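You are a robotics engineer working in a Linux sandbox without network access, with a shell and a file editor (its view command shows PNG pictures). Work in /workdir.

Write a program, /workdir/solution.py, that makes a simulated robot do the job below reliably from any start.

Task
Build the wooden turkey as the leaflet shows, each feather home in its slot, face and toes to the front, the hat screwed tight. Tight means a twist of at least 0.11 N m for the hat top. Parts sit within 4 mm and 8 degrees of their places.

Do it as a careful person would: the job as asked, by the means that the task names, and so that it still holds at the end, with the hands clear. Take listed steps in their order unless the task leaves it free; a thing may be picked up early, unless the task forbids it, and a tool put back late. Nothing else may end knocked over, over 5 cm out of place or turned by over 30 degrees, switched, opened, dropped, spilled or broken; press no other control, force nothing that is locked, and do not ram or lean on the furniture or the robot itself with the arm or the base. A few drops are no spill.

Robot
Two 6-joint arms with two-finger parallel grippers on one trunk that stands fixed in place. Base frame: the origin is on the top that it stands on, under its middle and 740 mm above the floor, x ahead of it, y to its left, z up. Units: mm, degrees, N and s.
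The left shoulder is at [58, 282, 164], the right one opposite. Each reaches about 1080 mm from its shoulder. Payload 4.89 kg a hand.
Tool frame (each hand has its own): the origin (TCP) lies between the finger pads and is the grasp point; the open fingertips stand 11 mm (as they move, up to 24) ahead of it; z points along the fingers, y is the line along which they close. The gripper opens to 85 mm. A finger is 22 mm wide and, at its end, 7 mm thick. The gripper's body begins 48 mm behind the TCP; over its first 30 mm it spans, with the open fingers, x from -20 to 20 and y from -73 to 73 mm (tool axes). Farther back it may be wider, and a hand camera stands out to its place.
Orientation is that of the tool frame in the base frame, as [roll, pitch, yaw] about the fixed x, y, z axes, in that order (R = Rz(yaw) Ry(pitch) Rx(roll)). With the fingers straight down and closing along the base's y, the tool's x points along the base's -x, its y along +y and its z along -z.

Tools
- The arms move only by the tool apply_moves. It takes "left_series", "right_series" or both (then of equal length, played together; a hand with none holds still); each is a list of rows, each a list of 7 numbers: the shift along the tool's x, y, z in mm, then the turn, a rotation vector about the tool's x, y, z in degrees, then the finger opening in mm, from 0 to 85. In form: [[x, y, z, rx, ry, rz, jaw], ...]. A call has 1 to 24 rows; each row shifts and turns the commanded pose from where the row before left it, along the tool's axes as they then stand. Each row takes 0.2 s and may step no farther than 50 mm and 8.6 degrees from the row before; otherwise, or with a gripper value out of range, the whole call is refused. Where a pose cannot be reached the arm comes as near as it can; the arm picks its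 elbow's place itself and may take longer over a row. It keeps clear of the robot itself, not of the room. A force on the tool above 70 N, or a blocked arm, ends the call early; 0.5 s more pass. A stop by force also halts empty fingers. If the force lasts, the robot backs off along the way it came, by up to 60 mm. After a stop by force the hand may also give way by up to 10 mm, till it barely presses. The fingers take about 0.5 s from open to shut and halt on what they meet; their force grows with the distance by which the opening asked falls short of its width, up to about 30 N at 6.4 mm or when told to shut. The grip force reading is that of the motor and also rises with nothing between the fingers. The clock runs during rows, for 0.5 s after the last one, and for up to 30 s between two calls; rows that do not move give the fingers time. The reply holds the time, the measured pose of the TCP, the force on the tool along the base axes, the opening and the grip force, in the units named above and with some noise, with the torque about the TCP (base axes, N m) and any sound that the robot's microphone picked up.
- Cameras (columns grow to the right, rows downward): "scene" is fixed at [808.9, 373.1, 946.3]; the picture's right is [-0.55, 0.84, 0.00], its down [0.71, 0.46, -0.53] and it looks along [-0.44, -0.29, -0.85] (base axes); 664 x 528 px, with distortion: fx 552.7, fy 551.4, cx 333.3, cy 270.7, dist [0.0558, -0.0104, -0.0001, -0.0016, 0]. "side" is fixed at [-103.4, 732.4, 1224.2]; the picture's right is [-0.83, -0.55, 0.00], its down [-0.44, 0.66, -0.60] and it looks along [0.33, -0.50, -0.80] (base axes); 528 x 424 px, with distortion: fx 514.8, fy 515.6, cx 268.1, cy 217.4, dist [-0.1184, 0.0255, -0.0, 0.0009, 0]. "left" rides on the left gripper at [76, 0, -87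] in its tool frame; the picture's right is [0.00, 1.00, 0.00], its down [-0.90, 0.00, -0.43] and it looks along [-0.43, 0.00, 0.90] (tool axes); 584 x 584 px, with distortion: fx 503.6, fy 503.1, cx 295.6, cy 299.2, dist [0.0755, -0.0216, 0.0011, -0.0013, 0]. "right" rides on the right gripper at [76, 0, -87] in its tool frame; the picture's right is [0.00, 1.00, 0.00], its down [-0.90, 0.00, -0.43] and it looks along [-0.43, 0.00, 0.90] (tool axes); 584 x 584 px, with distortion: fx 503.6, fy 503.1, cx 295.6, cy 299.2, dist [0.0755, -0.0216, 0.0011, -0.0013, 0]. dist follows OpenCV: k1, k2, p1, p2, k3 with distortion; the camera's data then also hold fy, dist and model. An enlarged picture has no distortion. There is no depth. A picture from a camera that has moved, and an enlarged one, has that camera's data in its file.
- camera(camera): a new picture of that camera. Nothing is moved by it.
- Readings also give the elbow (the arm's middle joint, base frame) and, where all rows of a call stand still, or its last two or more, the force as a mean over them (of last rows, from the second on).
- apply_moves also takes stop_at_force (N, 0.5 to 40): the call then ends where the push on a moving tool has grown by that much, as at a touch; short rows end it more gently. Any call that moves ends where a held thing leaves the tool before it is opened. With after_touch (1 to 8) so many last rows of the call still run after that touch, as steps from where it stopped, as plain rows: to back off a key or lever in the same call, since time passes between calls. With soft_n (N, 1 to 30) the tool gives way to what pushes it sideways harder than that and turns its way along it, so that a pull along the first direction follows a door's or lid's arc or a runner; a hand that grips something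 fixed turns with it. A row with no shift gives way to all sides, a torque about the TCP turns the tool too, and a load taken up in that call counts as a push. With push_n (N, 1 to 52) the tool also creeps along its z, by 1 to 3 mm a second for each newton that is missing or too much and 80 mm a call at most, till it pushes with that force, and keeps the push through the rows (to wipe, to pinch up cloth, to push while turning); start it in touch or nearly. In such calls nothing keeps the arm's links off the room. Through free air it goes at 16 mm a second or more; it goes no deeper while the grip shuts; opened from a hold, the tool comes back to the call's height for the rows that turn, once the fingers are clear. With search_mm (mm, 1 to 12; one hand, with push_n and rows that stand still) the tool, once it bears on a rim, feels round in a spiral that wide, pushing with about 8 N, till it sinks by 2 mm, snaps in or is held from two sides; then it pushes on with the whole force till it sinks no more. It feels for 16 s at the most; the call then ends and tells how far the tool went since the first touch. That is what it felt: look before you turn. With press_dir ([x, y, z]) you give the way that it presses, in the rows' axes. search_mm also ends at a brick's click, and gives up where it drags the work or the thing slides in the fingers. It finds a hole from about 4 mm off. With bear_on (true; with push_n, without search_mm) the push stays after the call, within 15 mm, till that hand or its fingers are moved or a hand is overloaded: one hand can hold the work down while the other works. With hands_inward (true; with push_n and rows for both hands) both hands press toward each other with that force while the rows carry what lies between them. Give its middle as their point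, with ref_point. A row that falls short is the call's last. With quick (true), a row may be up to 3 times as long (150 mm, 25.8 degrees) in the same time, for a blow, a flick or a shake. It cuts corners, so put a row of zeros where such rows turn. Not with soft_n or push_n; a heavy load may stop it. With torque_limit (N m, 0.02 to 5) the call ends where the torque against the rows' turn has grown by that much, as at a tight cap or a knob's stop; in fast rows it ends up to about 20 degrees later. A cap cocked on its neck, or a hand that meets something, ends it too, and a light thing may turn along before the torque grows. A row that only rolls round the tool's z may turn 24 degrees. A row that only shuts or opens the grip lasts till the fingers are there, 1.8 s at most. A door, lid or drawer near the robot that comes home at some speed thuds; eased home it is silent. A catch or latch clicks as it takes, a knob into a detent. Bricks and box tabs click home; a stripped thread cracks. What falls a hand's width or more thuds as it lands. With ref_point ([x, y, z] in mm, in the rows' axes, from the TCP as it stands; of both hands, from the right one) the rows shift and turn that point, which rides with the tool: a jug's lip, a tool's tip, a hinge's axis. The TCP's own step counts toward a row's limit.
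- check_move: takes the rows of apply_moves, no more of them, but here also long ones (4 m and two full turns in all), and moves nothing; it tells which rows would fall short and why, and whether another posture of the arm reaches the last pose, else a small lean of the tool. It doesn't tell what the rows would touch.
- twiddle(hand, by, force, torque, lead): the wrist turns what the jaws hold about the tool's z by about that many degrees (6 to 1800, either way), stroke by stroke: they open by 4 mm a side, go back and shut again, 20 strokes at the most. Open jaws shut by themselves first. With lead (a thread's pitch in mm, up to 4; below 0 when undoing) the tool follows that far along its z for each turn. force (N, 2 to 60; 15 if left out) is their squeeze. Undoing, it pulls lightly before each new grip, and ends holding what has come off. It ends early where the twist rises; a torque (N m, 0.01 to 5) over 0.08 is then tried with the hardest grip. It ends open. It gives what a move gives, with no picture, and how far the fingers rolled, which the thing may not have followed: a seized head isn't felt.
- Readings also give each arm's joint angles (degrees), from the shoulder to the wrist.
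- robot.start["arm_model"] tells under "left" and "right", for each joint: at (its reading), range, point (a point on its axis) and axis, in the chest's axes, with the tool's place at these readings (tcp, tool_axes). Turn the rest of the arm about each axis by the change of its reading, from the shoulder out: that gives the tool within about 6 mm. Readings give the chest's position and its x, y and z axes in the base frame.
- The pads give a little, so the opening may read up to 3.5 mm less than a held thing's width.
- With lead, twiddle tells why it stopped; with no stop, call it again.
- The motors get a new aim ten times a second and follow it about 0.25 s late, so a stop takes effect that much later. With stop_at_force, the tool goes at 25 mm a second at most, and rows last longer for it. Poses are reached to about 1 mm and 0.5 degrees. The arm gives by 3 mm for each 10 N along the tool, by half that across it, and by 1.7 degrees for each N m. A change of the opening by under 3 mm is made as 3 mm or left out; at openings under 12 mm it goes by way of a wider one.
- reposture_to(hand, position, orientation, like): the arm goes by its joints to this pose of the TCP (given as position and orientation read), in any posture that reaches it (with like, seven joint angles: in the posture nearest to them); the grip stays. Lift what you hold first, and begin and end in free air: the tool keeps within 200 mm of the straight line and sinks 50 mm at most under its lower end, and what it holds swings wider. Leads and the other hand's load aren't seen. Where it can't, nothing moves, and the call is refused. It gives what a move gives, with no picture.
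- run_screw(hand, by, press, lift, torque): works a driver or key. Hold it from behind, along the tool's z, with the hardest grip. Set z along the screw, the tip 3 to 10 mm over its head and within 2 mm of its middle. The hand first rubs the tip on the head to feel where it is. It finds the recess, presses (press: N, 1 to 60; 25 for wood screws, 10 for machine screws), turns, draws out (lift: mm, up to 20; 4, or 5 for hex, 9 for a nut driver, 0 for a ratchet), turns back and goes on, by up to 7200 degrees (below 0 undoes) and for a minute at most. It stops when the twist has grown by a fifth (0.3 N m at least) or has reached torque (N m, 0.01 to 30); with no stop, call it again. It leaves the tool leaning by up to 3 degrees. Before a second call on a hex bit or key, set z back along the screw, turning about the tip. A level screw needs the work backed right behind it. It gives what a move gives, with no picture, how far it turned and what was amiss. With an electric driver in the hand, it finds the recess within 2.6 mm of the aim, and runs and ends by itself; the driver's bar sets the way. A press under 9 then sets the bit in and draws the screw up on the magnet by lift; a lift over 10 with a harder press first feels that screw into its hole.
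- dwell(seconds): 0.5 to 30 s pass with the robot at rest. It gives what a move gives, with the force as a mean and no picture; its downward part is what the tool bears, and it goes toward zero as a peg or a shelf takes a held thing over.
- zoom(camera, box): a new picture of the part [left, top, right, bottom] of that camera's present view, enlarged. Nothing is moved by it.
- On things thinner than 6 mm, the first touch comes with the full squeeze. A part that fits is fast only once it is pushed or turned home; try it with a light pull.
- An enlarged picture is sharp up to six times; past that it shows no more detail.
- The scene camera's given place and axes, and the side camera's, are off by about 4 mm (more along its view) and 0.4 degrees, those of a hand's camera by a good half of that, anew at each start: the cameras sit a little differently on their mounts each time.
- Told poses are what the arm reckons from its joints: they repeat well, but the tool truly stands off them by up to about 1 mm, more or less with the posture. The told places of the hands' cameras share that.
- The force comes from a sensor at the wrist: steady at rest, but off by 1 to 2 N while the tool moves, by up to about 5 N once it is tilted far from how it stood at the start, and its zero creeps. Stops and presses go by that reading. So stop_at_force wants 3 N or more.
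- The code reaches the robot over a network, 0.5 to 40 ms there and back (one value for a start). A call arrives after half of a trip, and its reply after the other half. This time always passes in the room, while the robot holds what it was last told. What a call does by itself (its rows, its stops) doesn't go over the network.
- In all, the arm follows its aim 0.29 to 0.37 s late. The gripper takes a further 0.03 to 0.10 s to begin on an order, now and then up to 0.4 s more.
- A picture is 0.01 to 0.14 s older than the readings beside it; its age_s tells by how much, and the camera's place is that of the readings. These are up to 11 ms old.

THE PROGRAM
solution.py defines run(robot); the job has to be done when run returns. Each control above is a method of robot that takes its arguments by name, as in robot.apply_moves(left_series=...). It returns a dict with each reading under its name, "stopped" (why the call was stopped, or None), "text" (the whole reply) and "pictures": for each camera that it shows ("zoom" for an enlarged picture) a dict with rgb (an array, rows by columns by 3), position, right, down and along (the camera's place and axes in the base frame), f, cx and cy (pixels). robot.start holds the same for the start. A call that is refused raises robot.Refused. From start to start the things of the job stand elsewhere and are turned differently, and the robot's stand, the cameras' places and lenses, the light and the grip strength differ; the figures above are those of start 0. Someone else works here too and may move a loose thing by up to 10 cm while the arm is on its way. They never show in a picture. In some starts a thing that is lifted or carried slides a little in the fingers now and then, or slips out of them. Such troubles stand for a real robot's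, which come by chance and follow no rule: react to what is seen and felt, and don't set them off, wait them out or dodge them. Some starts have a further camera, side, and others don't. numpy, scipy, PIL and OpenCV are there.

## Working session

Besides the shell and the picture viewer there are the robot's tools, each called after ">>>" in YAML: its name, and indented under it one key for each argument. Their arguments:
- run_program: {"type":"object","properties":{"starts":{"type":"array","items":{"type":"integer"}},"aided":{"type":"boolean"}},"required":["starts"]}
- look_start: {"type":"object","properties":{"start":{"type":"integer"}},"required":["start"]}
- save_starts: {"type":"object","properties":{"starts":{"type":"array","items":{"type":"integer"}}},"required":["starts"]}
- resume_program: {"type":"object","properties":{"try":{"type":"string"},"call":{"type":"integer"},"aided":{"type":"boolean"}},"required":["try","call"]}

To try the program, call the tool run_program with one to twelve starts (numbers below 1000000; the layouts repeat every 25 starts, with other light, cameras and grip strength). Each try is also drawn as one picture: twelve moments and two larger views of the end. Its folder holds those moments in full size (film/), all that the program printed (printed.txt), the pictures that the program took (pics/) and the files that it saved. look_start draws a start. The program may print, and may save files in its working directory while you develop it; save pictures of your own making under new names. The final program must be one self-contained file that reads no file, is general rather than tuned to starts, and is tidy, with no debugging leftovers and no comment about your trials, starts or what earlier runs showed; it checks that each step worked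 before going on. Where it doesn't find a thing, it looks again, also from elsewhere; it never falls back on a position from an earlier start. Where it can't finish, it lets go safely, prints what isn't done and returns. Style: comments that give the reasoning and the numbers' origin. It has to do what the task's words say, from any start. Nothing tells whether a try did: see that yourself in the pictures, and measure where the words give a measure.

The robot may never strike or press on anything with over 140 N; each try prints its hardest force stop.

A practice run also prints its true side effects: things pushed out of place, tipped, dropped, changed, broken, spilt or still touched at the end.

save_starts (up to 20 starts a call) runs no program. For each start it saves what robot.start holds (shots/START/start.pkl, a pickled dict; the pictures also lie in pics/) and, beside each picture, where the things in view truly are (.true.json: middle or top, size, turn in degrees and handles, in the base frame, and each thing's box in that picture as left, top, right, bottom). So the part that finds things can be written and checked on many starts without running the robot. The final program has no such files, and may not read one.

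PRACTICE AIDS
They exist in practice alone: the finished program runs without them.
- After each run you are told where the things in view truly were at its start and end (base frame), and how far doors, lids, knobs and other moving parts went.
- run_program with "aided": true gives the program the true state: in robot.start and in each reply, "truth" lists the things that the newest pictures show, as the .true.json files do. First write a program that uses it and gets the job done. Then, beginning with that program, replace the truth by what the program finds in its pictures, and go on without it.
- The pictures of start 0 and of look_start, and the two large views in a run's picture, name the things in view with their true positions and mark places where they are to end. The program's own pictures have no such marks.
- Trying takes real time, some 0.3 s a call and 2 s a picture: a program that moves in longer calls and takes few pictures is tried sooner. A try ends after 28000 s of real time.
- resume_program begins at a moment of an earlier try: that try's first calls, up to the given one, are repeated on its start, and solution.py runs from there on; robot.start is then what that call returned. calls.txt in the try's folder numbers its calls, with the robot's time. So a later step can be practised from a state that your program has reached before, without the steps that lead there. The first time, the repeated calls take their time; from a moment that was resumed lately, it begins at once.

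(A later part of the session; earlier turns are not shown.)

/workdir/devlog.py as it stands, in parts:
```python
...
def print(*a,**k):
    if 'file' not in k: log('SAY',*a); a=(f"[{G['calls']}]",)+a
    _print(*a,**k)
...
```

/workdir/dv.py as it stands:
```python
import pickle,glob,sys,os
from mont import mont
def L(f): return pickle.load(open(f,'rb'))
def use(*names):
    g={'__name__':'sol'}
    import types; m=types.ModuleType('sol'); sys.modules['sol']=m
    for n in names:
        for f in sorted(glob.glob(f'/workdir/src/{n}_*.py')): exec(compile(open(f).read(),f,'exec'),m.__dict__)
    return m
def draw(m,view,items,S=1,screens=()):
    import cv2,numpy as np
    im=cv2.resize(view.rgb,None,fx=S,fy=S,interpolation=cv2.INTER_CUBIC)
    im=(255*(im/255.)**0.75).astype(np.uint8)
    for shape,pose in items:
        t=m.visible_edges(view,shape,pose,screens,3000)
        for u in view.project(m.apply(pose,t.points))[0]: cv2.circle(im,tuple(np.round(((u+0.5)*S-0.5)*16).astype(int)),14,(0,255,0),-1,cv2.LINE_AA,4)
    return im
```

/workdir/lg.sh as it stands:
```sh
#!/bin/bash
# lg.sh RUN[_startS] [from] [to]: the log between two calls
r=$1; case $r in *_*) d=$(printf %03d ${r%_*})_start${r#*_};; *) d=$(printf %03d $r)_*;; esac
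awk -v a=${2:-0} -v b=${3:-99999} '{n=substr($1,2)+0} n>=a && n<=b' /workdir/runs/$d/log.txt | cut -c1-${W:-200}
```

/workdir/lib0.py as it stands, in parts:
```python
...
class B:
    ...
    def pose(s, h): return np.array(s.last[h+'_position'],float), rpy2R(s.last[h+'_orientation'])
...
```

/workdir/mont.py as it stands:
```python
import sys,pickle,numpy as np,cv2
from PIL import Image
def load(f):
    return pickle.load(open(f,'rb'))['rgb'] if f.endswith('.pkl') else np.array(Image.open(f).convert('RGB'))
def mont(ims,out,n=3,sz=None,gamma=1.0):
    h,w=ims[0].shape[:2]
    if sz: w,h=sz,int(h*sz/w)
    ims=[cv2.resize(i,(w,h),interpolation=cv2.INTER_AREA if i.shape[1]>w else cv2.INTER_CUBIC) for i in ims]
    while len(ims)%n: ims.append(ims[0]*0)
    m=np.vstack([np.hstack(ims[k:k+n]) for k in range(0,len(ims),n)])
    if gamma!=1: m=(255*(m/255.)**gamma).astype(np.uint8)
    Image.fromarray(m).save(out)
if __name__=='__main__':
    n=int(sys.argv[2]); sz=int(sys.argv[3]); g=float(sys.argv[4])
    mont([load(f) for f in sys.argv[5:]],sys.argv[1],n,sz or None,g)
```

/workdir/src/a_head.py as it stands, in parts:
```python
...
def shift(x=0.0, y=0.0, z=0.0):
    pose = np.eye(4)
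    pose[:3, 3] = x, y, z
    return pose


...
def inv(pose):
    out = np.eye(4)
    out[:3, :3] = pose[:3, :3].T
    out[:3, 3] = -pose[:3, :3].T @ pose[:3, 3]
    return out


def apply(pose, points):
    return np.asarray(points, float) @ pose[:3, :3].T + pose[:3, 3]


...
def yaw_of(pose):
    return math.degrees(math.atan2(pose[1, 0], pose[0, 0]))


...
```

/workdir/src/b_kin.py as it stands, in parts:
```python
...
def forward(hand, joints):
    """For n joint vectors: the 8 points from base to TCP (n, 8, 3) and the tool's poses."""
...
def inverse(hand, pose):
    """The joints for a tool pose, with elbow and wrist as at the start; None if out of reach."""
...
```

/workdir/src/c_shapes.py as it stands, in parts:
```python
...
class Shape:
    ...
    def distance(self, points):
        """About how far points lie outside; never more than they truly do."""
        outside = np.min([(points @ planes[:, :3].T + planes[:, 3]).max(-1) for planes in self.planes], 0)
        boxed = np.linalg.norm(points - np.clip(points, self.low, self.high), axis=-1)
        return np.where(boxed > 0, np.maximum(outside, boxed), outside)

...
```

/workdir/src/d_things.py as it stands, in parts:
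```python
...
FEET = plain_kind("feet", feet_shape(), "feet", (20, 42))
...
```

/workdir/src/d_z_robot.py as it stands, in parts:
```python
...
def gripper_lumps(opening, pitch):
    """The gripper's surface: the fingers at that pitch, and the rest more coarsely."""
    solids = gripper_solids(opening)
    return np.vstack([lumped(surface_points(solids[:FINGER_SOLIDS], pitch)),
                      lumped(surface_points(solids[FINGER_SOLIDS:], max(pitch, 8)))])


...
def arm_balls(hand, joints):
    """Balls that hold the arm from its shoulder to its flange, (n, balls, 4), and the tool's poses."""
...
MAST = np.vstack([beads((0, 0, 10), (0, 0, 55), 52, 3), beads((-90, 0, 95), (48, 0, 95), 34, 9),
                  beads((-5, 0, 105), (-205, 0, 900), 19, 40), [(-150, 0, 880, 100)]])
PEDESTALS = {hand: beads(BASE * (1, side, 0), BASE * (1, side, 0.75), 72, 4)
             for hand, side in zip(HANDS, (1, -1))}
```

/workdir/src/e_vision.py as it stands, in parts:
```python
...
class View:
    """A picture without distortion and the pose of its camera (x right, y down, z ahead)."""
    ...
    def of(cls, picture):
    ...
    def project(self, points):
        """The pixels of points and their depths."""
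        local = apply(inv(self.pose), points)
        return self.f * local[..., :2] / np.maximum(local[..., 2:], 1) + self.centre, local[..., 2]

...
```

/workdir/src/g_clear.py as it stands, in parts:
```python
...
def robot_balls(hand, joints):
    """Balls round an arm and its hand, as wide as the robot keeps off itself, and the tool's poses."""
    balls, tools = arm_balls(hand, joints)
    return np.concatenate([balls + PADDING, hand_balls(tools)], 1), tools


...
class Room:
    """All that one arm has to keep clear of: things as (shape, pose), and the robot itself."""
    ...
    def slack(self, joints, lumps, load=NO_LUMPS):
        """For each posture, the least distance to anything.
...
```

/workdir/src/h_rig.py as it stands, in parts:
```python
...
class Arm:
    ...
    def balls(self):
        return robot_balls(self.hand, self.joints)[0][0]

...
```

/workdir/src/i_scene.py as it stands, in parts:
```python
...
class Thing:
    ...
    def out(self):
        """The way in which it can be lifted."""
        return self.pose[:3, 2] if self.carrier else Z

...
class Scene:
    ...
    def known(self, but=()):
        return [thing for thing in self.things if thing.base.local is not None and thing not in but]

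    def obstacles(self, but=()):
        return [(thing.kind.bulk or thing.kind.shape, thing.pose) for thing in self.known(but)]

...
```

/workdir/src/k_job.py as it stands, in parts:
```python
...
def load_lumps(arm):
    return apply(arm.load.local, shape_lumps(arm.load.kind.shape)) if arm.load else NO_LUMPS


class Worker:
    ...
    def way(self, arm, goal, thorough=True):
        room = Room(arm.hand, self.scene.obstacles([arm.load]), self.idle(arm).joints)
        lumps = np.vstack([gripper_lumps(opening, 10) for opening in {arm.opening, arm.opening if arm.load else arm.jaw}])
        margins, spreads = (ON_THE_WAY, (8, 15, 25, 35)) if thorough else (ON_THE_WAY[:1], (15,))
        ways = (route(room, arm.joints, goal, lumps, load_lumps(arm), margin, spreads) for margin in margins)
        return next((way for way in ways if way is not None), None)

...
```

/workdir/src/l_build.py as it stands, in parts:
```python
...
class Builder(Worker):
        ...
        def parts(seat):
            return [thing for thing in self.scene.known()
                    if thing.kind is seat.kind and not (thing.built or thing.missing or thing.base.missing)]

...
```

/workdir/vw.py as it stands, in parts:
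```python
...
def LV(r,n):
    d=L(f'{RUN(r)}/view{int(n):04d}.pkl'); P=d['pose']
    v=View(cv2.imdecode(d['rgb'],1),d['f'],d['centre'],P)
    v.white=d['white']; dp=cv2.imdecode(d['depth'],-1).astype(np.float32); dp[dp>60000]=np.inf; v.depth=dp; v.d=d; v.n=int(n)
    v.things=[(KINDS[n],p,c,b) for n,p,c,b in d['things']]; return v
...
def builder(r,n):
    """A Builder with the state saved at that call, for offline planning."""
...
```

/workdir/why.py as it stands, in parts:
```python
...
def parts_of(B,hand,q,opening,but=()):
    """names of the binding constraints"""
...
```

```bash
cd /workdir && cat > y1.py <<'E'
from why import *
v=LV('29_28',269); v2=LV('29_28',274)
B=builder('29_28',v2.d['state']); arm=B.rig.arms['right']
print('goal',arm.pose[:3,3],arm.joints,'left',B.rig.arms['left'].joints, B.rig.arms['left'].pose[:3,3])
goal=arm.pose.copy()
B0=builder('29_28',v.d['state'])
for t in B0.scene.loose[:3]: print(t.kind.name,t.pose[:3,3],yaw_of(t.pose))
th=arm.load; rackpose=[t for t in B0.scene.feathers if t.kind is th.kind and t.carrier in B0.scene.racks][0].pose
grip=rackpose@inv(th.local); print('grip',grip[:3,3],grip[:3,2],grip[:3,0])
for h in (0,20,40,60,80,100):
    q=inverse('right',shift(z=h)@grip); print(h,q,parts_of(B0,'right',q,8,[t for t in B0.scene.feathers if t.carrier in B0.scene.racks]))
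arm.pose=shift(z=100)@grip; arm.joints=inverse('right',arm.pose)
w=B.way(arm,inverse('right',goal)); print(w)
room=Room('right',B.scene.obstacles([arm.load]))
for a,b in zip(w,w[1:]):
    qs=np.linspace(a,b,10); print(room.slack(qs,gripper_lumps(8,6),load_lumps(arm)), forward('right',qs)[1][-1,:3,3])
E
python3 y1.py
```

```text
goal [219.7 -15.  238.2] [ 46.8 -13.6 120.2 113.7  83.6 -42.6] left [ -0.3 -25.   74.9  89.8  89.8  -0.1] [412.3 287.  680.2]
stand [192.81  20.35   0.  ] -90.07264469348006
long rack [305.39 253.85   0.  ] -88.56649754113106
short rack [ 296.61 -189.89    0.  ] 90.88249857612726
grip [ 263.69 -130.39  107.48] [-0.  0. -1.] [ 0.02 -1.   -0.  ]
0 [ 32.64 -12.19 138.11 125.91  90.   -58.24] {'long red feather[-6, 8, -13]': 0}
20 [ 32.64 -14.4  136.13 121.73  90.   -58.24] {'long red feather[-11, 8, 2]': 0}
40 [ 32.64 -16.29 134.03 117.74  90.   -58.24] {'long red feather[-6, 10, 24]': 2}
60 [ 32.64 -17.9  131.82 113.92  90.   -58.24] {}
80 [ 32.64 -19.23 129.5  110.27  90.   -58.24] {}
100 [ 32.64 -20.32 127.09 106.76  90.   -58.24] {}
[[ 32.64 -20.32 127.09 106.76  90.   -58.24]
 [ 33.96 -22.31 118.07 115.71  87.47 -45.02]
 [ 45.74 -16.84 113.7  103.78  83.48 -43.66]
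 [ 46.78 -13.57 120.25 113.72  83.61 -42.61]]
[ 4.8  13.73 23.2  30.   30.   30.   30.   30.   30.   30.  ] [315.24 -73.67 324.71]
[30.   30.   30.   30.   30.   22.15 18.2  17.02 19.49 30.  ] [219.56 -24.9  297.38]
[30.   30.   30.   30.   30.   30.   30.   26.06 23.88 22.18] [219.7 -15.  238.2]
```

```bash
cd /workdir && W=170 ./lg.sh 29_33 283 375; echo; W=170 ./lg.sh 29_37 334 400 | grep -v "follow"
```

```text
[283 396s]   follow stand True 0.67 n326 s0.54 [ 0.1 -0.2  0.1]
[284 396s]   in seat short blue feather 0.67 n105 [-0.4 -0.  -2.4  0.7  1.6  0.1]
[284 396s] PICK feet left (154,-227,0;171) for feet grip cost 0.0 w 56.5 open 76 cpu 39
[287 402s]   follow feet True 0.82 n284 s0.70 [-0.4  0.4  0.4]
[289 404s]   follow feet True 0.83 n288 s0.68 [ 0.1 -0.1  0.1]
[290 406s]   ! apply_moves the left forearm leant on something, up to 36 N | hardest press of base, trunk or arm so far: 36 N
[290 406s]   feel short 5.5 F [0.4 0.  0.3]
[290 406s] SAY Trying again: the fingers met something on their way to the feet.
[291 408s]   ! apply_moves the left forearm leant on something, up to 38 N | hardest press of base, trunk or arm so far: 38 N
[291 408s] LOOK FOR feet
[292 410s]   ! apply_moves hardest press of base, trunk or arm so far: 38 N
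[293 412s]   ! apply_moves hardest press of base, trunk or arm so far: 38 N
[295 412s]   follow feet True 0.81 n502 s0.73 [ 0.6 -0.2 -0.1]
[295 412s]   looked: missing False (154,-227,0;171)
[295 412s] PICK feet left (154,-227,0;171) for feet grip cost 0.0 w 56.5 open 76 cpu 40
[296 415s]   ! apply_moves hardest press of base, trunk or arm so far: 38 N
[297 417s]   ! apply_moves hardest press of base, trunk or arm so far: 38 N
[298 417s]   follow feet True 0.82 n282 s0.70 [-0.4  0.4  0.1]
[299 419s]   ! apply_moves hardest press of base, trunk or arm so far: 38 N
[300 419s]   follow feet True 0.83 n288 s0.68 [-0.2  0.   0. ]
[301 420s]   ! apply_moves the left forearm leant on something, up to 38 N | hardest press of base, trunk or arm so far: 38 N
[301 420s]   feel short 5.3 F [ 0.5  0.4 -0.1]
[301 420s] SAY Trying again: the fingers met something on their way to the feet.
[302 422s]   ! apply_moves the left forearm leant on something, up to 38 N | hardest press of base, trunk or arm so far: 38 N
[302 422s] LOOK FOR feet
[303 425s]   ! apply_moves hardest press of base, trunk or arm so far: 38 N
[305 425s]   follow feet True 0.80 n500 s0.73 [ 0.3  0.  -0. ]
[305 425s]   looked: missing False (154,-227,0;171)
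[305 425s] PICK feet left (154,-227,0;171) for feet grip cost 0.0 w 56.5 open 76 cpu 41
[306 432s]   ! apply_moves hardest press of base, trunk or arm so far: 38 N
[307 434s]   ! apply_moves hardest press of base, trunk or arm so far: 38 N
[308 434s]   follow feet True 0.82 n282 s0.70 [ 0.3 -0.3  0.2]
[309 436s]   ! apply_moves hardest press of base, trunk or arm so far: 38 N
[310 436s]   follow feet True 0.85 n288 s0.66 [ 0.5 -0.1 -0.1]
[311 437s]   ! apply_moves the left forearm leant on something, up to 37 N | hardest press of base, trunk or arm so far: 38 N
[311 437s]   feel short 5.9 F [-0.4  0.  -0.5]
[311 437s] SAY Trying again: the fingers met something on their way to the feet.
[312 439s]   ! apply_moves the left forearm leant on something, up to 38 N | hardest press of base, trunk or arm so far: 38 N
[312 439s] LOOK FOR feet
[313 441s]   ! apply_moves hardest press of base, trunk or arm so far: 38 N
[315 441s]   follow feet True 0.80 n506 s0.73 [-1.3  1.   0.3]
[315 441s]   looked: missing False (154,-228,0;171)
[315 441s] PICK feet left (154,-228,0;171) for feet grip cost 0.0 w 56.5 open 76 cpu 42
[316 448s]   ! apply_moves hardest press of base, trunk or arm so far: 38 N
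[317 449s]   ! apply_moves hardest press of base, trunk or arm so far: 38 N
[318 449s]   follow feet True 0.82 n281 s0.69 [ 0.3 -0.4 -0.5]
[319 451s]   ! apply_moves hardest press of base, trunk or arm so far: 38 N
[320 451s]   follow feet True 0.84 n288 s0.69 [-0.  -0.   0.1]
[321 452s]   ! apply_moves the left forearm leant on something, up to 39 N | hardest press of base, trunk or arm so far: 39 N
[321 452s]   feel short 5.5 F [-0.3  0.2  0. ]
[321 452s] SAY Trying again: the fingers met something on their way to the feet.
[322 454s]   ! apply_moves the left forearm leant on something, up to 39 N | hardest press of base, trunk or arm so far: 39 N
[322 454s] LOOK FOR feet
[323 457s]   ! apply_moves hardest press of base, trunk or arm so far: 39 N
[325 457s]   follow feet True 0.80 n504 s0.73 [ 0.6  0.  -0. ]
[325 457s]   looked: missing False (154,-227,0;171)
[325 457s] PICK feet left (154,-227,0;171) for feet grip cost 0.0 w 56.5 open 76 cpu 42
[326 463s]   ! apply_moves hardest press of base, trunk or arm so far: 39 N
[327 465s]   ! apply_moves hardest press of base, trunk or arm so far: 39 N
[328 465s]   follow feet True 0.82 n282 s0.70 [-0.1 -0.3  0.2]
[329 467s]   ! apply_moves hardest press of base, trunk or arm so far: 39 N
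[330 467s]   follow feet True 0.85 n288 s0.66 [ 0.8  0.1 -0.1]
[331 469s]   ! apply_moves the left forearm leant on something, up to 39 N | hardest press of base, trunk or arm so far: 39 N
[331 469s]   feel short 5.5 F [0.1 0.1 0.7]
[331 469s] SAY Trying again: the fingers met something on their way to the feet.
[332 470s]   ! apply_moves the left forearm leant on something, up to 40 N | hardest press of base, trunk or arm so far: 40 N
[332 470s] LOOK FOR feet
[333 473s]   ! apply_moves hardest press of base, trunk or arm so far: 40 N
[335 473s]   follow feet True 0.79 n506 s0.72 [-1.6  0.5  0.3]
[335 473s]   looked: missing False (154,-228,0;171)
[335 473s] PICK feet left (154,-228,0;171) for feet grip cost 0.3 w 56.5 open 76 cpu 43
[336 479s]   ! apply_moves hardest press of base, trunk or arm so far: 40 N
[337 480s]   ! apply_moves hardest press of base, trunk or arm so far: 40 N
[338 480s]   follow feet True 0.83 n288 s0.71 [-0.1 -0.3 -0.3]
[339 482s]   ! apply_moves hardest press of base, trunk or arm so far: 40 N
[340 482s]   follow feet True 0.84 n285 s0.59 [ 0.  -0.1 -0. ]
[341 484s]   ! apply_moves the left forearm leant on something, up to 80 N | hardest press of base, trunk or arm so far: 80 N | stops so far: 1 | stopped in row 3 (left h
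[341 484s]   feel short 23.4 F [-0.1 -0.8  0. ]
[341 484s] SAY Trying again: the fingers met something on their way to the feet.
[342 486s]   ! apply_moves hardest press of base, trunk or arm so far: 80 N | stops so far: 1
[342 486s] LOOK FOR feet
[343 488s]   ! apply_moves hardest press of base, trunk or arm so far: 80 N | stops so far: 1
[345 488s]   follow feet True 0.81 n502 s0.75 [ 1.1 -0.  -0.2]
[345 488s]   looked: missing False (154,-227,0;171)
[345 488s] PICK feet right (154,-227,0;171) for feet grip cost 1.0 w 56.5 open 76 cpu 44
[346 494s]   ! apply_moves hardest press of base, trunk or arm so far: 80 N | stops so far: 1
[347 495s]   ! apply_moves hardest press of base, trunk or arm so far: 80 N | stops so far: 1
[348 500s]   ! apply_moves hardest press of base, trunk or arm so far: 80 N | stops so far: 1
[349 500s]   follow feet True 0.83 n291 s0.64 [ 0.3 -0.4  0.3]
[350 502s]   ! apply_moves hardest press of base, trunk or arm so far: 80 N | stops so far: 1
[351 502s]  search feet 0.12 (187,-217,0;-88) views 1
[351 502s]   follow feet True 0.84 n270 s0.38 [ 0.1  0.1 -0.1]
[352 503s]   ! apply_moves hardest press of base, trunk or arm so far: 80 N | stops so far: 1
[352 503s]   feel short 0.3 F [ 2.2 -0.7  0.2]
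[353 505s]   ! apply_moves hardest press of base, trunk or arm so far: 80 N | stops so far: 1
[353 505s]   jaw 0 -> 56.4 twist before 0.02
[354 507s]   ! apply_moves hardest press of base, trunk or arm so far: 80 N | stops so far: 1
[355 511s]   ! apply_moves hardest press of base, trunk or arm so far: 80 N | stops so far: 1
[356 511s]   follow stand True 0.75 n238 s0.54 [ 0.5 -0.1  0.1]
[357 511s]   sight thing 0.42 n424 [ 1.3 -0.7  0.  -0.   0.1  2.5] tip 0.9
[358 512s]   ! apply_moves hardest press of base, trunk or arm so far: 80 N | stops so far: 1
[359 512s]   follow stand True 0.78 n270 s0.53 [-0.2  0.2 -0. ]
[360 512s]   sight thing 0.39 n423 [ 0.2  0.   0.  -0.   0.1 -0.2] tip 0.3
[361 514s]   ! apply_moves hardest press of base, trunk or arm so far: 80 N | stops so far: 1
[362 519s]   ! apply_moves hardest press of base, trunk or arm so far: 80 N | stops so far: 1
[363 521s]   ! apply_moves hardest press of base, trunk or arm so far: 80 N | stops so far: 1
[363 521s]   feel short 1.5 F [-2.2 -0.8  2.5]
[363 521s]   sink feet to 16: 15.5
[364 522s]   ! apply_moves hardest press of base, trunk or arm so far: 80 N | stops so far: 1
[364 522s]   jaw 62 -> 62.4 twist before -0.00
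[365 525s]   ! apply_moves hardest press of base, trunk or arm so far: 80 N | stops so far: 1
[366 525s]   follow stand True 0.77 n256 s0.53 [ 0.  -0.1  0. ]
[367 525s]   in seat feet 0.60 n255 [-0.1 -0.2  0.3 -0.3 -0.2  0.6]
[367 525s] PICK body right (430,-101,0;77) for body grip cost 0.0 w 58 open 78 cpu 46
[368 530s]   ! apply_moves hardest press of base, trunk or arm so far: 80 N | stops so far: 1
[369 530s]   follow body True 0.75 n144 s0.60 [-0.4  0.4  3.4]
[370 532s]   ! apply_moves hardest press of base, trunk or arm so far: 80 N | stops so far: 1
[371 532s]   follow body True 0.80 n151 s0.65 [-0.  -0.1 -0.4]
[372 535s]   ! apply_moves hardest press of base, trunk or arm so far: 80 N | stops so far: 1
[372 535s]   feel short 0.7 F [ 0.9 -0.2  0.7]
[373 536s]   ! apply_moves hardest press of base, trunk or arm so far: 80 N | stops so far: 1
[373 536s]   jaw 0 -> 57.2 twist before 0.03
[374 538s]   ! apply_moves hardest press of base, trunk or arm so far: 80 N | stops so far: 1
[375 541s]   ! apply_moves hardest press of base, trunk or arm so far: 80 N | stops so far: 1

[336 440s]   in seat short blue feather 0.67 n105 [ 0.2  0.1 -2.4 -0.   0.7  0.1]
[336 440s] PICK feet left (141,-280,0;-1) for feet grip cost 0.3 w 56.5 open 76 cpu 40
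[340 451s]   ! apply_moves left hand out of reach, approached as far as the arm can: row 5 (row 5: the arm would meet the robot's body; short by 5.0 mm and 0.0 degrees)
[342 452s]   ! apply_moves left hand out of reach, approached as far as the arm can: row 1 (row 1: the arm would meet the robot's body; short by 4.0 mm and 0.0 degrees)
[342 452s]   feel short 19.5 F [0.7 0.8 0.1]
[342 452s] SAY Trying again: the fingers met something on their way to the feet.
[343 454s] LOOK FOR feet
[346 456s]   looked: missing False (142,-281,0;-1)
[346 456s] PICK feet left (142,-281,0;-1) for feet grip cost 0.3 w 56.5 open 76 cpu 41
[350 462s]   ! apply_moves left hand out of reach, approached as far as the arm can: row 5 (row 5: the arm would meet the robot's body; short by 5.0 mm and 0.0 degrees)
[352 463s]   ! apply_moves left hand out of reach, approached as far as the arm can: row 1 (row 1: the arm would meet the robot's body; short by 5.0 mm and 0.0 degrees)
[352 463s]   feel short 19.0 F [0.8 0.2 0. ]
[352 463s] SAY Trying again: the fingers met something on their way to the feet.
[353 465s] LOOK FOR feet
[356 467s]   looked: missing False (143,-280,0;-1)
[356 467s] PICK feet left (143,-280,0;-1) for feet grip cost 0.3 w 56.5 open 76 cpu 42
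[362 474s]   ! apply_moves left hand out of reach, approached as far as the arm can: row 1 (row 1: the arm would meet the robot's body; short by 4.0 mm and 0.0 degrees)
[362 474s]   feel short 14.0 F [ 1.1  0.3 -0.9]
[362 474s] SAY Trying again: the fingers met something on their way to the feet.
[363 476s] LOOK FOR feet
[366 479s]   looked: missing False (141,-282,0;-1)
[366 479s] PICK feet left (141,-282,0;-1) for feet grip cost 0.3 w 56.5 open 76 cpu 42
[370 488s]   ! apply_moves left hand out of reach, approached as far as the arm can: row 5 (row 5: the arm would meet the robot's body; short by 7.0 mm and 0.0 degrees)
[372 489s]   ! apply_moves left hand out of reach, approached as far as the arm can: row 1 (row 1: the arm would meet the robot's body; short by 4.0 mm and 0.0 degrees)
[372 489s]   feel short 20.0 F [ 1.   0.6 -0.2]
[372 489s] SAY Trying again: the fingers met something on their way to the feet.
[373 490s] LOOK FOR feet
[376 493s]   looked: missing False (140,-278,0;-1)
[376 493s] PICK feet left (140,-278,0;-1) for feet grip cost 1.0 w 56.5 open 76 cpu 43
[383 505s]   feel short 0.6 F [1.  1.3 0. ]
[384 507s]   jaw 0 -> 56.5 twist before 0.00
[388 513s]   sight thing 0.55 n459 [-0.4 -0.6  0.  -0.   0.1 -2. ] tip 0.4
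[391 514s]   sight thing 0.53 n461 [ 0.3 -0.2  0.  -0.   0.1 -0.1] tip 0.4
[393 518s]   feel short 112.8 F [-0.8  0.2 -0.7]
[395 533s]   feel short 13.9 F [-0.6  0.3 -0.5]
[396 534s]   feel short 1.3 F [-3.7  0.2  1.2]
[396 534s]   sink feet to 12: 13.1
[397 536s]   jaw 62 -> 61.9 twist before -0.01
[400 538s]   in seat feet 0.77 n473 [ 0.1  0.   0.4 -0.3  0.7  0.3]
[400 538s] PICK body left (202,-189,0;20) for body grip cost 0.0 w 58 open 78 cpu 45
```

```bash
cd /workdir && cat > y2.py <<'E'
from why import *
for r,n,dz in (('29_33',289,None),('29_33',340,None),('29_37',341,None),('29_37',382,None)):
    v=LV(r,n); B=builder(r,v.d['state']); arm=B.rig.arms['left']; feet=B.scene.parts[FEET]
    print(r,n,arm.pose[:3,3],arm.pose[:3,2],arm.joints, 'right',B.rig.arms['right'].joints)
    for dz in (0,-5,-10,-15,-20):
        q=inverse('left',shift(z=dz)@arm.pose); balls=robot_balls('left',q)[0][0]
        def near(M):
            d=np.linalg.norm(balls[:,None,:3]-M[None,:,:3],axis=2)-balls[:,None,3]-M[None,:,3]; i,j=np.unravel_index(d.argmin(),d.shape); return f'{d.min():.0f} ball {i} {balls[i].round()} vs {j} {M[j].round()}'
        print(' ',round(arm.pose[2,3]+dz),'mast',near(MAST),'| stand etc',parts_of(B,'left',q,76))
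E
python3 y2.py; python3 vw.py 29_33 286- 289- 294- ; ls runs/029_start33/view028* runs/029_start33/view029*
```

```text
29_33 289 [ 156.6 -215.8   34. ] [-0.  0. -1.] [ 69.2  32.   97.2 129.2  89.8  60.1] right [ 50.1 -24.9  74.9  89.8  90.2   0. ]
  34 mast 77 ball 16 [ -6. 154. 524.  88.] vs 31 [-102.    0.  492.   19.] | stand etc {}
  29 mast 75 ball 16 [ -5. 151. 522.  88.] vs 31 [-102.    0.  492.   19.] | stand etc {}
  24 mast 73 ball 16 [ -4. 149. 521.  88.] vs 31 [-102.    0.  492.   19.] | stand etc {}
  19 mast 72 ball 16 [ -3. 146. 519.  88.] vs 31 [-102.    0.  492.   19.] | stand etc {}
  14 mast 70 ball 16 [ -2. 143. 517.  88.] vs 31 [-102.    0.  492.   19.] | stand etc {'table': 0}
29_33 340 [ 152.7 -214.9   35.8] [ 0.26 -0.04 -0.97] [ 74.9  31.9 100.9 139.  103.8  65.2] right [50.  -5.  55.1 90.1 90.  -0.1]
  36 mast 66 ball 37 [ 58. -86. 256.  45.] vs 18 [-36.   0. 227.  19.] | stand etc {}
  31 mast 65 ball 37 [ 58. -86. 251.  45.] vs 18 [-36.   0. 227.  19.] | stand etc {}
  26 mast 64 ball 37 [ 58. -86. 246.  45.] vs 18 [-36.   0. 227.  19.] | stand etc {}
  21 mast 64 ball 37 [ 58. -86. 241.  45.] vs 18 [-36.   0. 227.  19.] | stand etc {}
  16 mast 63 ball 37 [ 58. -86. 236.  45.] vs 17 [-31.   0. 207.  19.] | stand etc {'table': 0}
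29_37 341 [ 144.6 -293.4   40.9] [-0.26  0.01 -0.97] [ 67.8  41.3  79.  114.   76.2  65.8] right [ 49.6 -24.7  74.5  89.5  89.6  -0.5]
  41 mast 49 ball 16 [ 22. 101. 483.  88.] vs 29 [-92.   0. 452.  19.] | stand etc {}
  36 mast 48 ball 16 [ 22. 100. 482.  88.] vs 29 [-92.   0. 452.  19.] | stand etc {}
  31 mast 47 ball 16 [ 23.  98. 480.  88.] vs 29 [-92.   0. 452.  19.] | stand etc {}
  26 mast 46 ball 16 [ 24.  96. 478.  88.] vs 29 [-92.   0. 452.  19.] | stand etc {}
  21 mast 45 ball 16 [ 25.  94. 476.  88.] vs 29 [-92.   0. 452.  19.] | stand etc {}
29_37 382 [ 148.3 -293.5   36.9] [-0.5   0.01 -0.87] [ 63.4  44.3  75.6 105.   63.8  58.9] right [ 49.5 -25.   74.8  89.5  89.5  -0.4]
  37 mast 61 ball 16 [ 54.  84. 468.  88.] vs 28 [-87.   0. 431.  19.] | stand etc {}
  32 mast 61 ball 16 [ 55.  83. 466.  88.] vs 28 [-87.   0. 431.  19.] | stand etc {}
  27 mast 60 ball 16 [ 55.  81. 464.  88.] vs 28 [-87.   0. 431.  19.] | stand etc {}
  22 mast 60 ball 16 [ 56.  79. 462.  88.] vs 28 [-87.   0. 431.  19.] | stand etc {}
  17 mast 59 ball 16 [ 57.  78. 460.  88.] vs 28 [-87.   0. 431.  19.] | stand etc {'table': 1}
runs/029_start33/view0283.pkl
runs/029_start33/view0284.pkl
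runs/029_start33/view0287.pkl
runs/029_start33/view0289.pkl
runs/029_start33/view0294.pkl
runs/029_start33/view0295.pkl
runs/029_start33/view0298.pklTraceback (most recent call last):
  File "/workdir/vw.py", line 35, in <module>
    r=sys.argv[1]; ims=[overlay(LV(r,n.rstrip('-')),1,not n.endswith('-')) for n in sys.argv[2:]]
                                ~~^^^^^^^^^^^^^^^^^
  File "/workdir/vw.py", line 8, in LV
    d=L(f'{RUN(r)}/view{int(n):04d}.pkl'); P=d['pose']
  File "/workdir/dv.py", line 3, in L
    def L(f): return pickle.load(open(f,'rb'))
                                 ~~~~^^^^^^^^
FileNotFoundError: [Errno 2] No such file or directory: '/workdir/runs/029_start33/view0286.pkl'
```

>>> save_starts:
  starts: [33,37]

```text
shots/33: start.pkl, pics/000_scene.true.json, pics/000_right.true.json, pics/000_left.true.json, pics/000_side.true.json
shots/37: start.pkl, pics/000_scene.true.json, pics/000_right.true.json, pics/000_left.true.json, pics/000_side.true.json
```

```bash
cd /workdir && cat dv.py | head -40; ls shots shots/33 shots/33/pics; cat src/b_kin.py
```

```text
import pickle,glob,sys,os
from mont import mont
def L(f): return pickle.load(open(f,'rb'))
def use(*names):
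    g={'__name__':'sol'}
    import types; m=types.ModuleType('sol'); sys.modules['sol']=m
    for n in names:
        for f in sorted(glob.glob(f'/workdir/src/{n}_*.py')): exec(compile(open(f).read(),f,'exec'),m.__dict__)
    return m
def draw(m,view,items,S=1,screens=()):
    import cv2,numpy as np
    im=cv2.resize(view.rgb,None,fx=S,fy=S,interpolation=cv2.INTER_CUBIC)
    im=(255*(im/255.)**0.75).astype(np.uint8)
    for shape,pose in items:
        t=m.visible_edges(view,shape,pose,screens,3000)
        for u in view.project(m.apply(pose,t.points))[0]: cv2.circle(im,tuple(np.round(((u+0.5)*S-0.5)*16).astype(int)),14,(0,255,0),-1,cv2.LINE_AA,4)
    return im
shots:
0
1
10
11
12
2
3
33
37
4
5
6
7
8
9

shots/33:
pics
start.pkl

shots/33/pics:
000_left.json
000_left.png
000_left.true.json
000_right.json
000_right.png
000_right.true.json
000_scene.json
000_scene.png
000_scene.true.json
000_side.json
000_side.png
000_side.true.json


# ---------------------------------------------------------------- arms
# The link lengths are read off robot.start["arm_model"]. The right arm is the left one's
# mirror image. Joint vectors leave out the third joint, which is locked.

HANDS = ("left", "right")
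MIRROR = np.diag([1.0, -1.0, 1.0, 1.0])
BASE = np.array([60.0, 420.0, 164.0])
UPPER_ARM, FOREARM, WRIST_LINK, TOOL_LENGTH = 425.0, 392.0, 100.0, 242.0
SHOULDER_OUT, ELBOW_IN, WRIST_OUT = 138.0, 131.0, 127.0
# The joints' ranges less a margin; the elbow and the wrist also stay off their
# stretched postures, where small steps of the tool need large ones of the joints.
JOINT_LOW = np.array([-165.0, -90.0, 14.0, -62.0, 14.0, -171.0])
JOINT_HIGH = np.array([165.0, 108.0, 160.0, 268.0, 166.0, 171.0])
LEAST_AHEAD = 90.0  # with the wrist nearer over the column than this, the column would have to whirl
CAMERA_AT = np.array([76.0, 0.0, -87.0])  # the hand camera in the tool frame
CAMERA_LEAN = 25.5  # its view leans toward the fingers by this angle


def other(hand):
    return HANDS[hand == "left"]


def turns_about(axis, angles):
    return Rotation.from_rotvec(np.outer(angles, axis), degrees=True).as_matrix()


def forward(hand, joints):
    """For n joint vectors: the 8 points from base to TCP (n, 8, 3) and the tool's poses."""
    q = np.atleast_2d(joints)
    column = turns_about(Z, -q[:, 0])
    upper = column @ turns_about(Y, q[:, 1])
    fore = upper @ turns_about(Y, q[:, 2])
    wrist = fore @ turns_about(Y, -q[:, 3])
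    tool = wrist @ turns_about(X, q[:, 4] - 90) @ turns_about(Z, q[:, 5]) @ DOWN[:3, :3]
    side = column[:, :, 1]
    links = [np.tile(BASE, (len(q), 1)), -SHOULDER_OUT * side, UPPER_ARM * upper[:, :, 2],
             ELBOW_IN * side, FOREARM * fore[:, :, 2], -WRIST_OUT * side,
             WRIST_LINK * wrist[:, :, 0], TOOL_LENGTH * tool[:, :, 2]]
    points = np.cumsum(np.stack(links, 1), 1)
    poses = np.tile(np.eye(4), (len(q), 1, 1))
    poses[:, :3, :3], poses[:, :3, 3] = tool, points[:, -1]
    if hand == "right":
        return points * [1, -1, 1], MIRROR @ poses @ MIRROR
    return points, poses


def wrist_ahead(joints):
    """How far the wrist stands ahead of the column, in the arm's plane."""
    _, shoulder, elbow, wrist = np.radians(np.atleast_2d(joints)[:, :4].T)
    return UPPER_ARM * np.sin(shoulder) + FOREARM * np.sin(shoulder + elbow) + WRIST_LINK * np.cos(shoulder + elbow - wrist)


def inverse(hand, pose):
    """The joints for a tool pose, with elbow and wrist as at the start; None if out of reach."""
    if hand == "right":
        pose = MIRROR @ pose @ MIRROR
    wrist = pose[:3, 3] - TOOL_LENGTH * pose[:3, 2] - BASE
    offset = SHOULDER_OUT - ELBOW_IN + WRIST_OUT
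    ahead = wrist[0] ** 2 + wrist[1] ** 2 - offset ** 2
    if ahead < LEAST_AHEAD ** 2:
        return None
    ahead = math.sqrt(ahead)
    heading = math.atan2(wrist[1], wrist[0]) + math.atan2(offset, ahead)
    rest = turn(z=-math.degrees(heading)) @ pose @ DOWN
    pitch = math.atan2(rest[0, 2], rest[2, 2])
    x, z = ahead - WRIST_LINK * math.cos(pitch), wrist[2] + WRIST_LINK * math.sin(pitch)
    bend = (x * x + z * z - UPPER_ARM ** 2 - FOREARM ** 2) / (2 * UPPER_ARM * FOREARM)
    if abs(bend) > 1:
        return None
    elbow = math.acos(bend)
    shoulder = math.atan2(x, z) - math.atan2(FOREARM * math.sin(elbow), UPPER_ARM + FOREARM * bend)
    q = np.degrees([-heading, shoulder, elbow, shoulder + elbow - pitch,
                    math.acos(np.clip(rest[1, 2], -1, 1)), math.atan2(rest[1, 0], rest[1, 1])])
    return q if np.all(q >= JOINT_LOW) and np.all(q <= JOINT_HIGH) else None


def aimed_at(target, distance, heading, lean):
    """The tool pose whose camera sees target from that distance.

    The view leans from straight down by lean, toward the direction heading."""
    pose = turn(z=heading) @ turn(y=CAMERA_LEAN - lean) @ DOWN
    along = pose[:3, :3] @ turn(y=-CAMERA_LEAN)[:3, 2]
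    pose[:3, 3] = np.asarray(target) - distance * along - pose[:3, :3] @ CAMERA_AT
    return pose


def looking(eye, target, heading):
    """The tool pose with the camera at eye, aimed at target, the picture's foot toward heading."""
    along = unit(np.subtract(target, eye))
    right = unit(np.cross(turn(z=heading)[:3, 0], along))
    pose = np.eye(4)
    pose[:3, :3] = np.c_[np.cross(right, along), right, along]
    pose = pose @ turn(y=CAMERA_LEAN)
    pose[:3, 3] = eye - pose[:3, :3] @ CAMERA_AT
    return pose
```

```bash
cd /workdir && cat > y3.py <<'E'
from why import *
ims=[]
for s,r,n in ((33,'29_33',289),(37,'29_37',341)):
    st=L(f'shots/{s}/start.pkl'); B=builder(r,LV(r,n).d['state']); balls=arm_balls('left',B.rig.arms['left'].joints)[0][0]
    print(s,{k:v for k,v in st.items() if 'chest' in k})
    for cam in ('scene','side'):
        v=View.of(st['pictures'][cam]); im=np.ascontiguousarray((255*(v.rgb/255.)**0.7).astype(np.uint8))
        for b in MAST:
            u,d=v.project(b[None,:3]); cv2.circle(im,tuple(u[0].round().astype(int)),int(v.f*b[3]/d[0]),(0,255,0),1)
        for b in balls[16:42:2]:
            u,d=v.project(b[None,:3]); cv2.circle(im,tuple(u[0].round().astype(int)),2,(255,0,0),-1)
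        ims.append(cv2.resize(im,(700,557)))
mont(ims,'v/a.png',2,None,1.0)
E
python3 y3.py
```

```text
33 {'chest position': [0.0, -0.0, 163.9], 'chest axes': [[1.0, 0.0, 0.0], [0.0, 1.0, 0.0], [0.0, 0.0, 1.0]]}
37 {'chest position': [-0.0, 0.0, 164.0], 'chest axes': [[1.0, -0.0002, 0.0], [0.0002, 1.0, 0.0], [0.0, 0.0, 1.0]]}Traceback (most recent call last):
  File "/workdir/y3.py", line 9, in <module>
    u,d=v.project(b[None,:3]); cv2.circle(im,tuple(u[0].round().astype(int)),int(v.f*b[3]/d[0]),(0,255,0),1)
                               ~~~~~~~~~~^^^^^^^^^^^^^^^^^^^^^^^^^^^^^^^^^^^^^^^^^^^^^^^^^^^^^^^^^^^^^^^^^^^
cv2.error: OpenCV(4.12.0) /io/opencv/modules/imgproc/src/drawing.cpp:1912: error: (-215:Assertion failed) radius >= 0 && thickness <= MAX_THICKNESS && 0 <= shift && shift <= XY_SHIFT in function 'circle'
```

View /workdir/v/a.png

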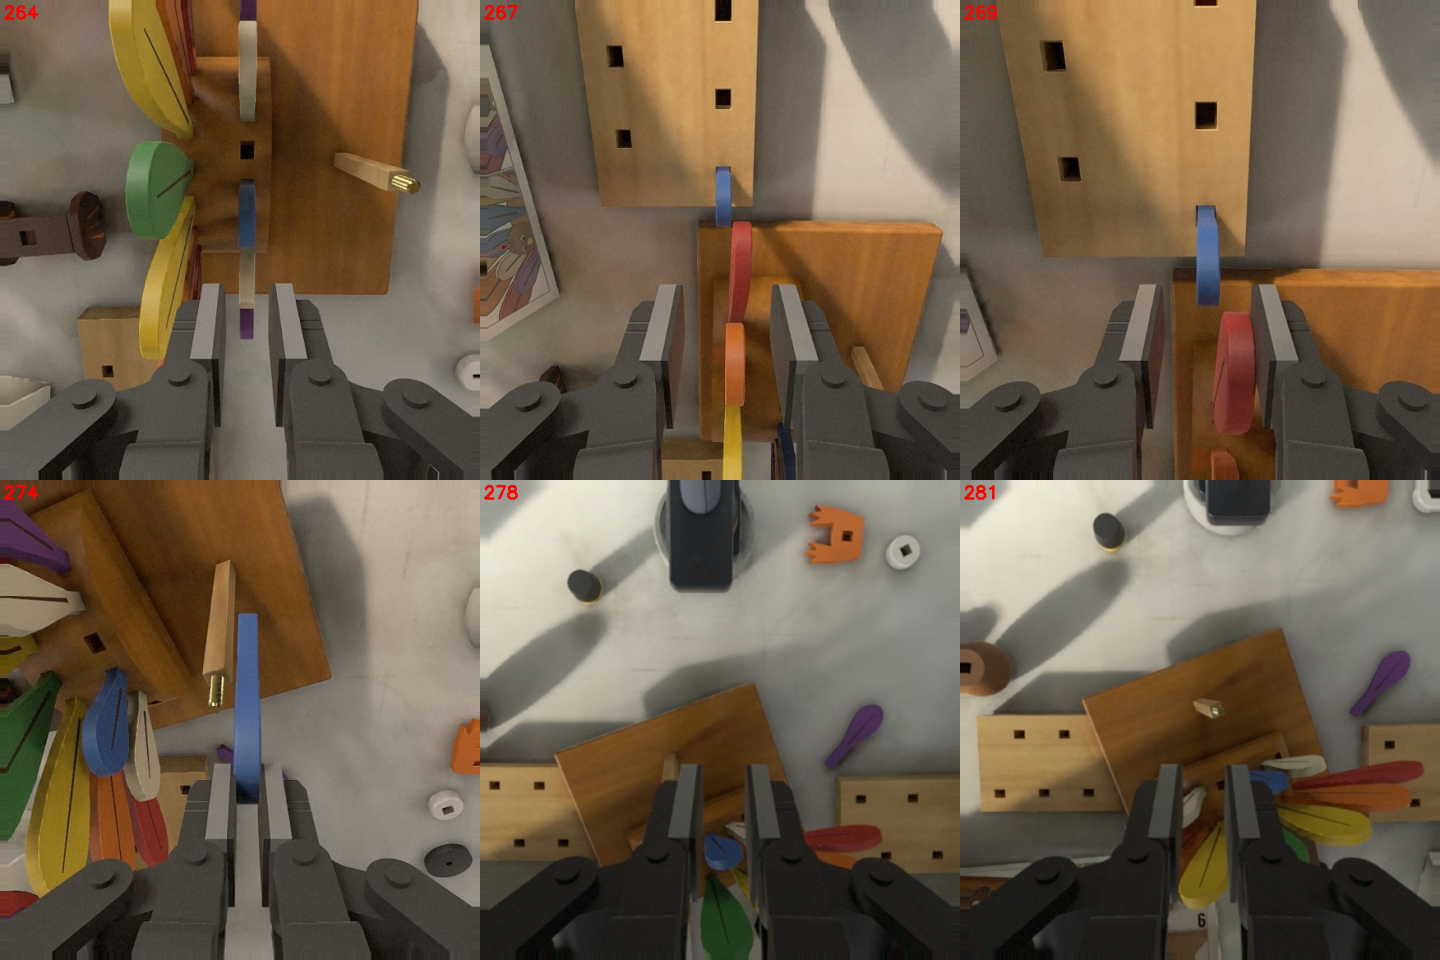

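```bash
cd /workdir && sed -i 's/int(v.f\*b\[3\]\/d\[0\])/max(int(v.f*b[3]\/d[0]),1)/' y3.py && python3 y3.py
```

```text
33 {'chest position': [0.0, -0.0, 163.9], 'chest axes': [[1.0, 0.0, 0.0], [0.0, 1.0, 0.0], [0.0, 0.0, 1.0]]}
37 {'chest position': [-0.0, 0.0, 164.0], 'chest axes': [[1.0, -0.0002, 0.0], [0.0002, 1.0, 0.0], [0.0, 0.0, 1.0]]}
```

View /workdir/v/a.png

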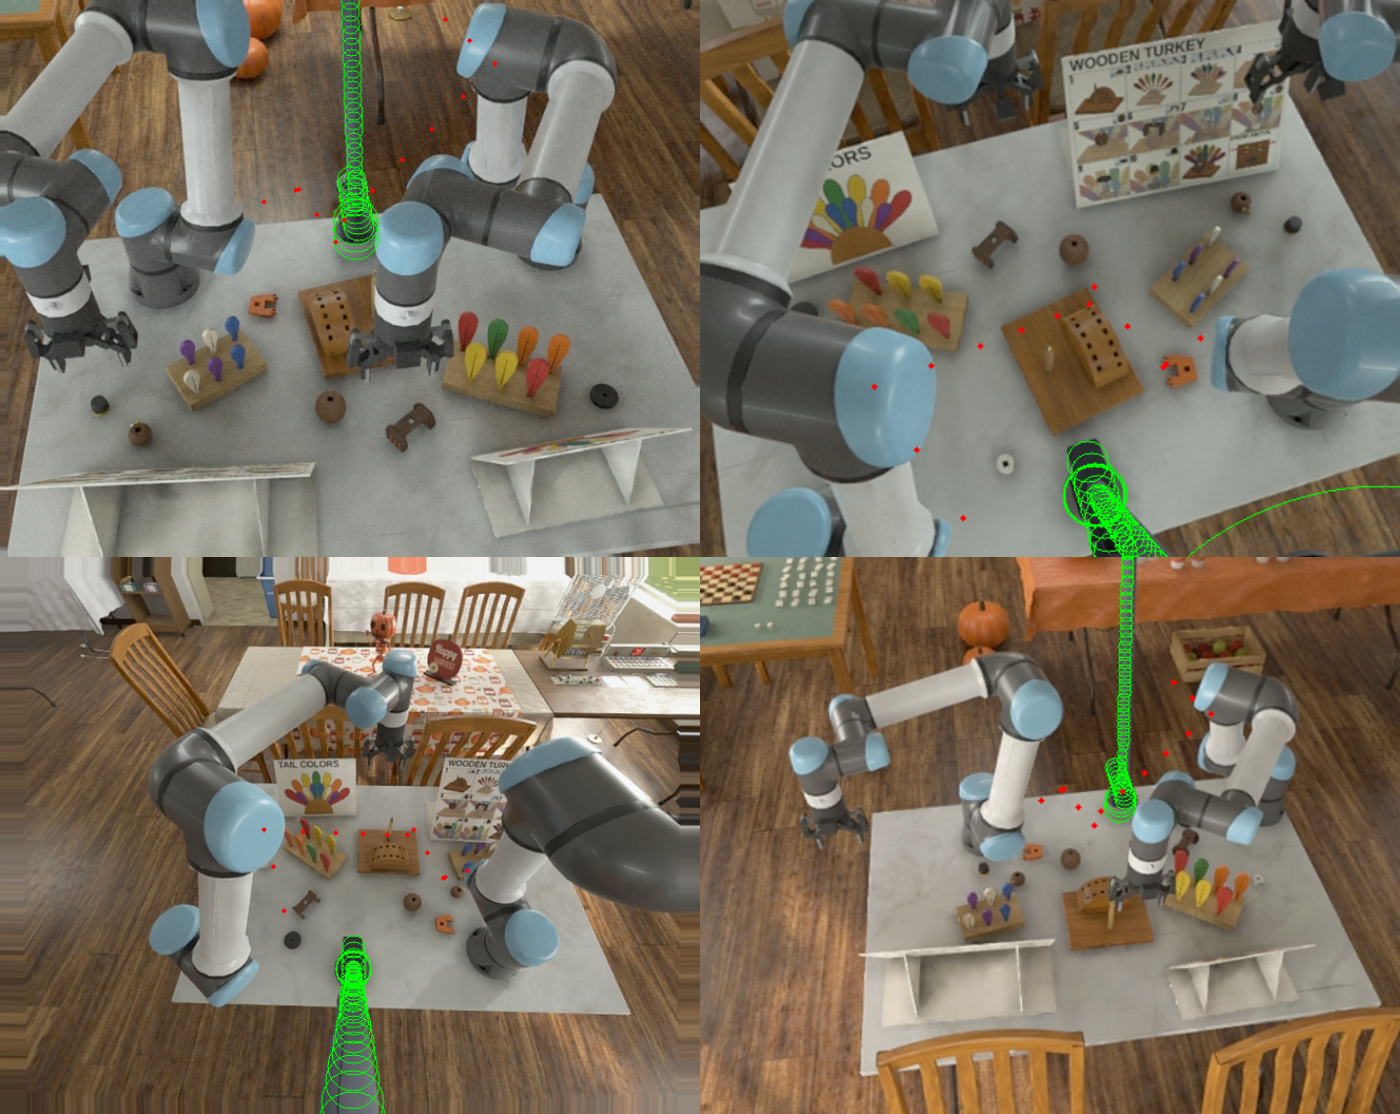

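```bash
cd /workdir && cat > y2.py <<'E'
from why import *
for r,n,dzs in (('29_33',289,(0,-15,-20)),('29_33',340,(0,)),('29_37',341,(0,5)),('29_37',361,(0,-5)),('29_37',382,(0,-20))):
    v=LV(r,n); B=builder(r,v.d['state']); arm=B.rig.arms['left']; feet=B.scene.parts[FEET]
    print(r,n,arm.pose[:3,3],arm.pose[:3,2],arm.pose[:3,0],arm.joints, 'right',B.rig.arms['right'].joints)
    for dz in dzs:
        q=inverse('left',shift(z=dz)@arm.pose); balls=robot_balls('left',q)[0][0]
        def near(M):
            d=np.linalg.norm(balls[:,None,:3]-M[None,:,:3],axis=2)-balls[:,None,3]-M[None,:,3]; i,j=np.unravel_index(d.argmin(),d.shape); return f'{d.min():.0f} ball {i} {balls[i].round()} vs {j} {M[j].round()}'
        print(' ',round(arm.pose[2,3]+dz),'other arm',near(B.rig.arms['right'].balls),'ped',near(PEDESTALS['right']))
        raw=arm_balls('left',q)[0][0]; out=[]
        for t in B.scene.known():
            d=t.kind.shape.distance(apply(inv(t.pose),raw[:,:3]))-raw[:,3]
            if d.min()<25: out.append(f'{t.kind.name} {d.min():.0f} ball {d.argmin()} {raw[d.argmin()].round()}')
        print('    ',out)
E
python3 y2.py
```

```text
29_33 289 [ 156.6 -215.8   34. ] [-0.  0. -1.] [-0.99  0.16  0.  ] [ 69.2  32.   97.2 129.2  89.8  60.1] right [ 50.1 -24.9  74.9  89.8  90.2   0. ]
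  34 other arm 72 ball 53 [  78. -203.  137.   30.] vs 3 [ -30. -345.  164.   78.] ped 74 ball 49 [ 150. -255.   89.   42.] vs 2 [  60. -420.   82.   72.]
     []
  19 other arm 75 ball 53 [  78. -203.  122.   30.] vs 3 [ -30. -345.  164.   78.] ped 74 ball 49 [ 150. -255.   74.   42.] vs 2 [  60. -420.   82.   72.]
     ['long green feather 15 ball 33 [227. -83. 261.  45.]', 'long yellow feather 22 ball 34 [192. -96. 261.  45.]']
  14 other arm 76 ball 53 [  78. -203.  117.   30.] vs 3 [ -30. -345.  164.   78.] ped 74 ball 49 [ 150. -255.   69.   42.] vs 2 [  60. -420.   82.   72.]
     ['long green feather 10 ball 33 [227. -83. 256.  45.]', 'long yellow feather 17 ball 34 [192. -96. 256.  45.]', 'long yellow feather 20 ball 32 [261. -70. 256.  45.]']
29_33 340 [ 152.7 -214.9   35.8] [ 0.26 -0.04 -0.97] [-0.95  0.15 -0.26] [ 74.9  31.9 100.9 139.  103.8  65.2] right [50.  -5.  55.1 90.1 90.  -0.1]
  36 other arm 62 ball 53 [  50. -199.  114.   30.] vs 4 [ -60. -320.  164.   78.] ped 69 ball 49 [ 132. -252.   89.   42.] vs 2 [  60. -420.   82.   72.]
     ['long green feather 19 ball 32 [208. -71. 259.  45.]', 'long yellow feather 21 ball 31 [187. -76. 259.  45.]']
29_37 341 [ 144.6 -293.4   40.9] [-0.26  0.01 -0.97] [-0.97  0.02  0.26] [ 67.8  41.3  79.  114.   76.2  65.8] right [ 49.6 -24.7  74.5  89.5  89.6  -0.5]
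  41 other arm 12 ball 53 [  94. -293.  161.   30.] vs 1 [  30. -395.  164.   78.] ped 17 ball 49 [ 158. -334.   94.   42.] vs 2 [  60. -420.   82.   72.]
     []
  46 other arm 12 ball 53 [  94. -293.  166.   30.] vs 1 [  30. -395.  164.   78.] ped 18 ball 49 [ 158. -334.   99.   42.] vs 2 [  60. -420.   82.   72.]
     []
29_37 361 [ 144.7 -293.2   35.3] [-0.26  0.01 -0.97] [-0.97  0.02  0.26] [ 67.8  41.6  79.5 114.9  76.3  65.8] right [ 50.2 -25.   75.1  90.1  90.3   0. ]
  35 other arm 13 ball 53 [  94. -292.  155.   30.] vs 1 [  30. -395.  164.   78.] ped 17 ball 49 [ 158. -334.   88.   42.] vs 2 [  60. -420.   82.   72.]
     []
  30 other arm 14 ball 53 [  94. -292.  150.   30.] vs 1 [  30. -395.  164.   78.] ped 17 ball 49 [ 158. -334.   83.   42.] vs 2 [  60. -420.   82.   72.]
     []
29_37 382 [ 148.3 -293.5   36.9] [-0.5   0.01 -0.87] [-0.87  0.02  0.5 ] [ 63.4  44.3  75.6 105.   63.8  58.9] right [ 49.5 -25.   74.8  89.5  89.5  -0.4]
  37 other arm 34 ball 53 [ 130. -293.  166.   30.] vs 1 [  30. -395.  164.   78.] ped 27 ball 51 [ 150. -334.   41.   26.] vs 1 [  60. -420.   41.   72.]
     []
  17 other arm 35 ball 53 [ 130. -293.  146.   30.] vs 1 [  30. -395.  164.   78.] ped 28 ball 51 [ 150. -334.   21.   26.] vs 1 [  60. -420.   41.   72.]
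     ['long green feather 9 ball 32 [ 359. -143.  253.   45.]', 'long yellow feather 15 ball 33 [ 326. -160.  253.   45.]']
```

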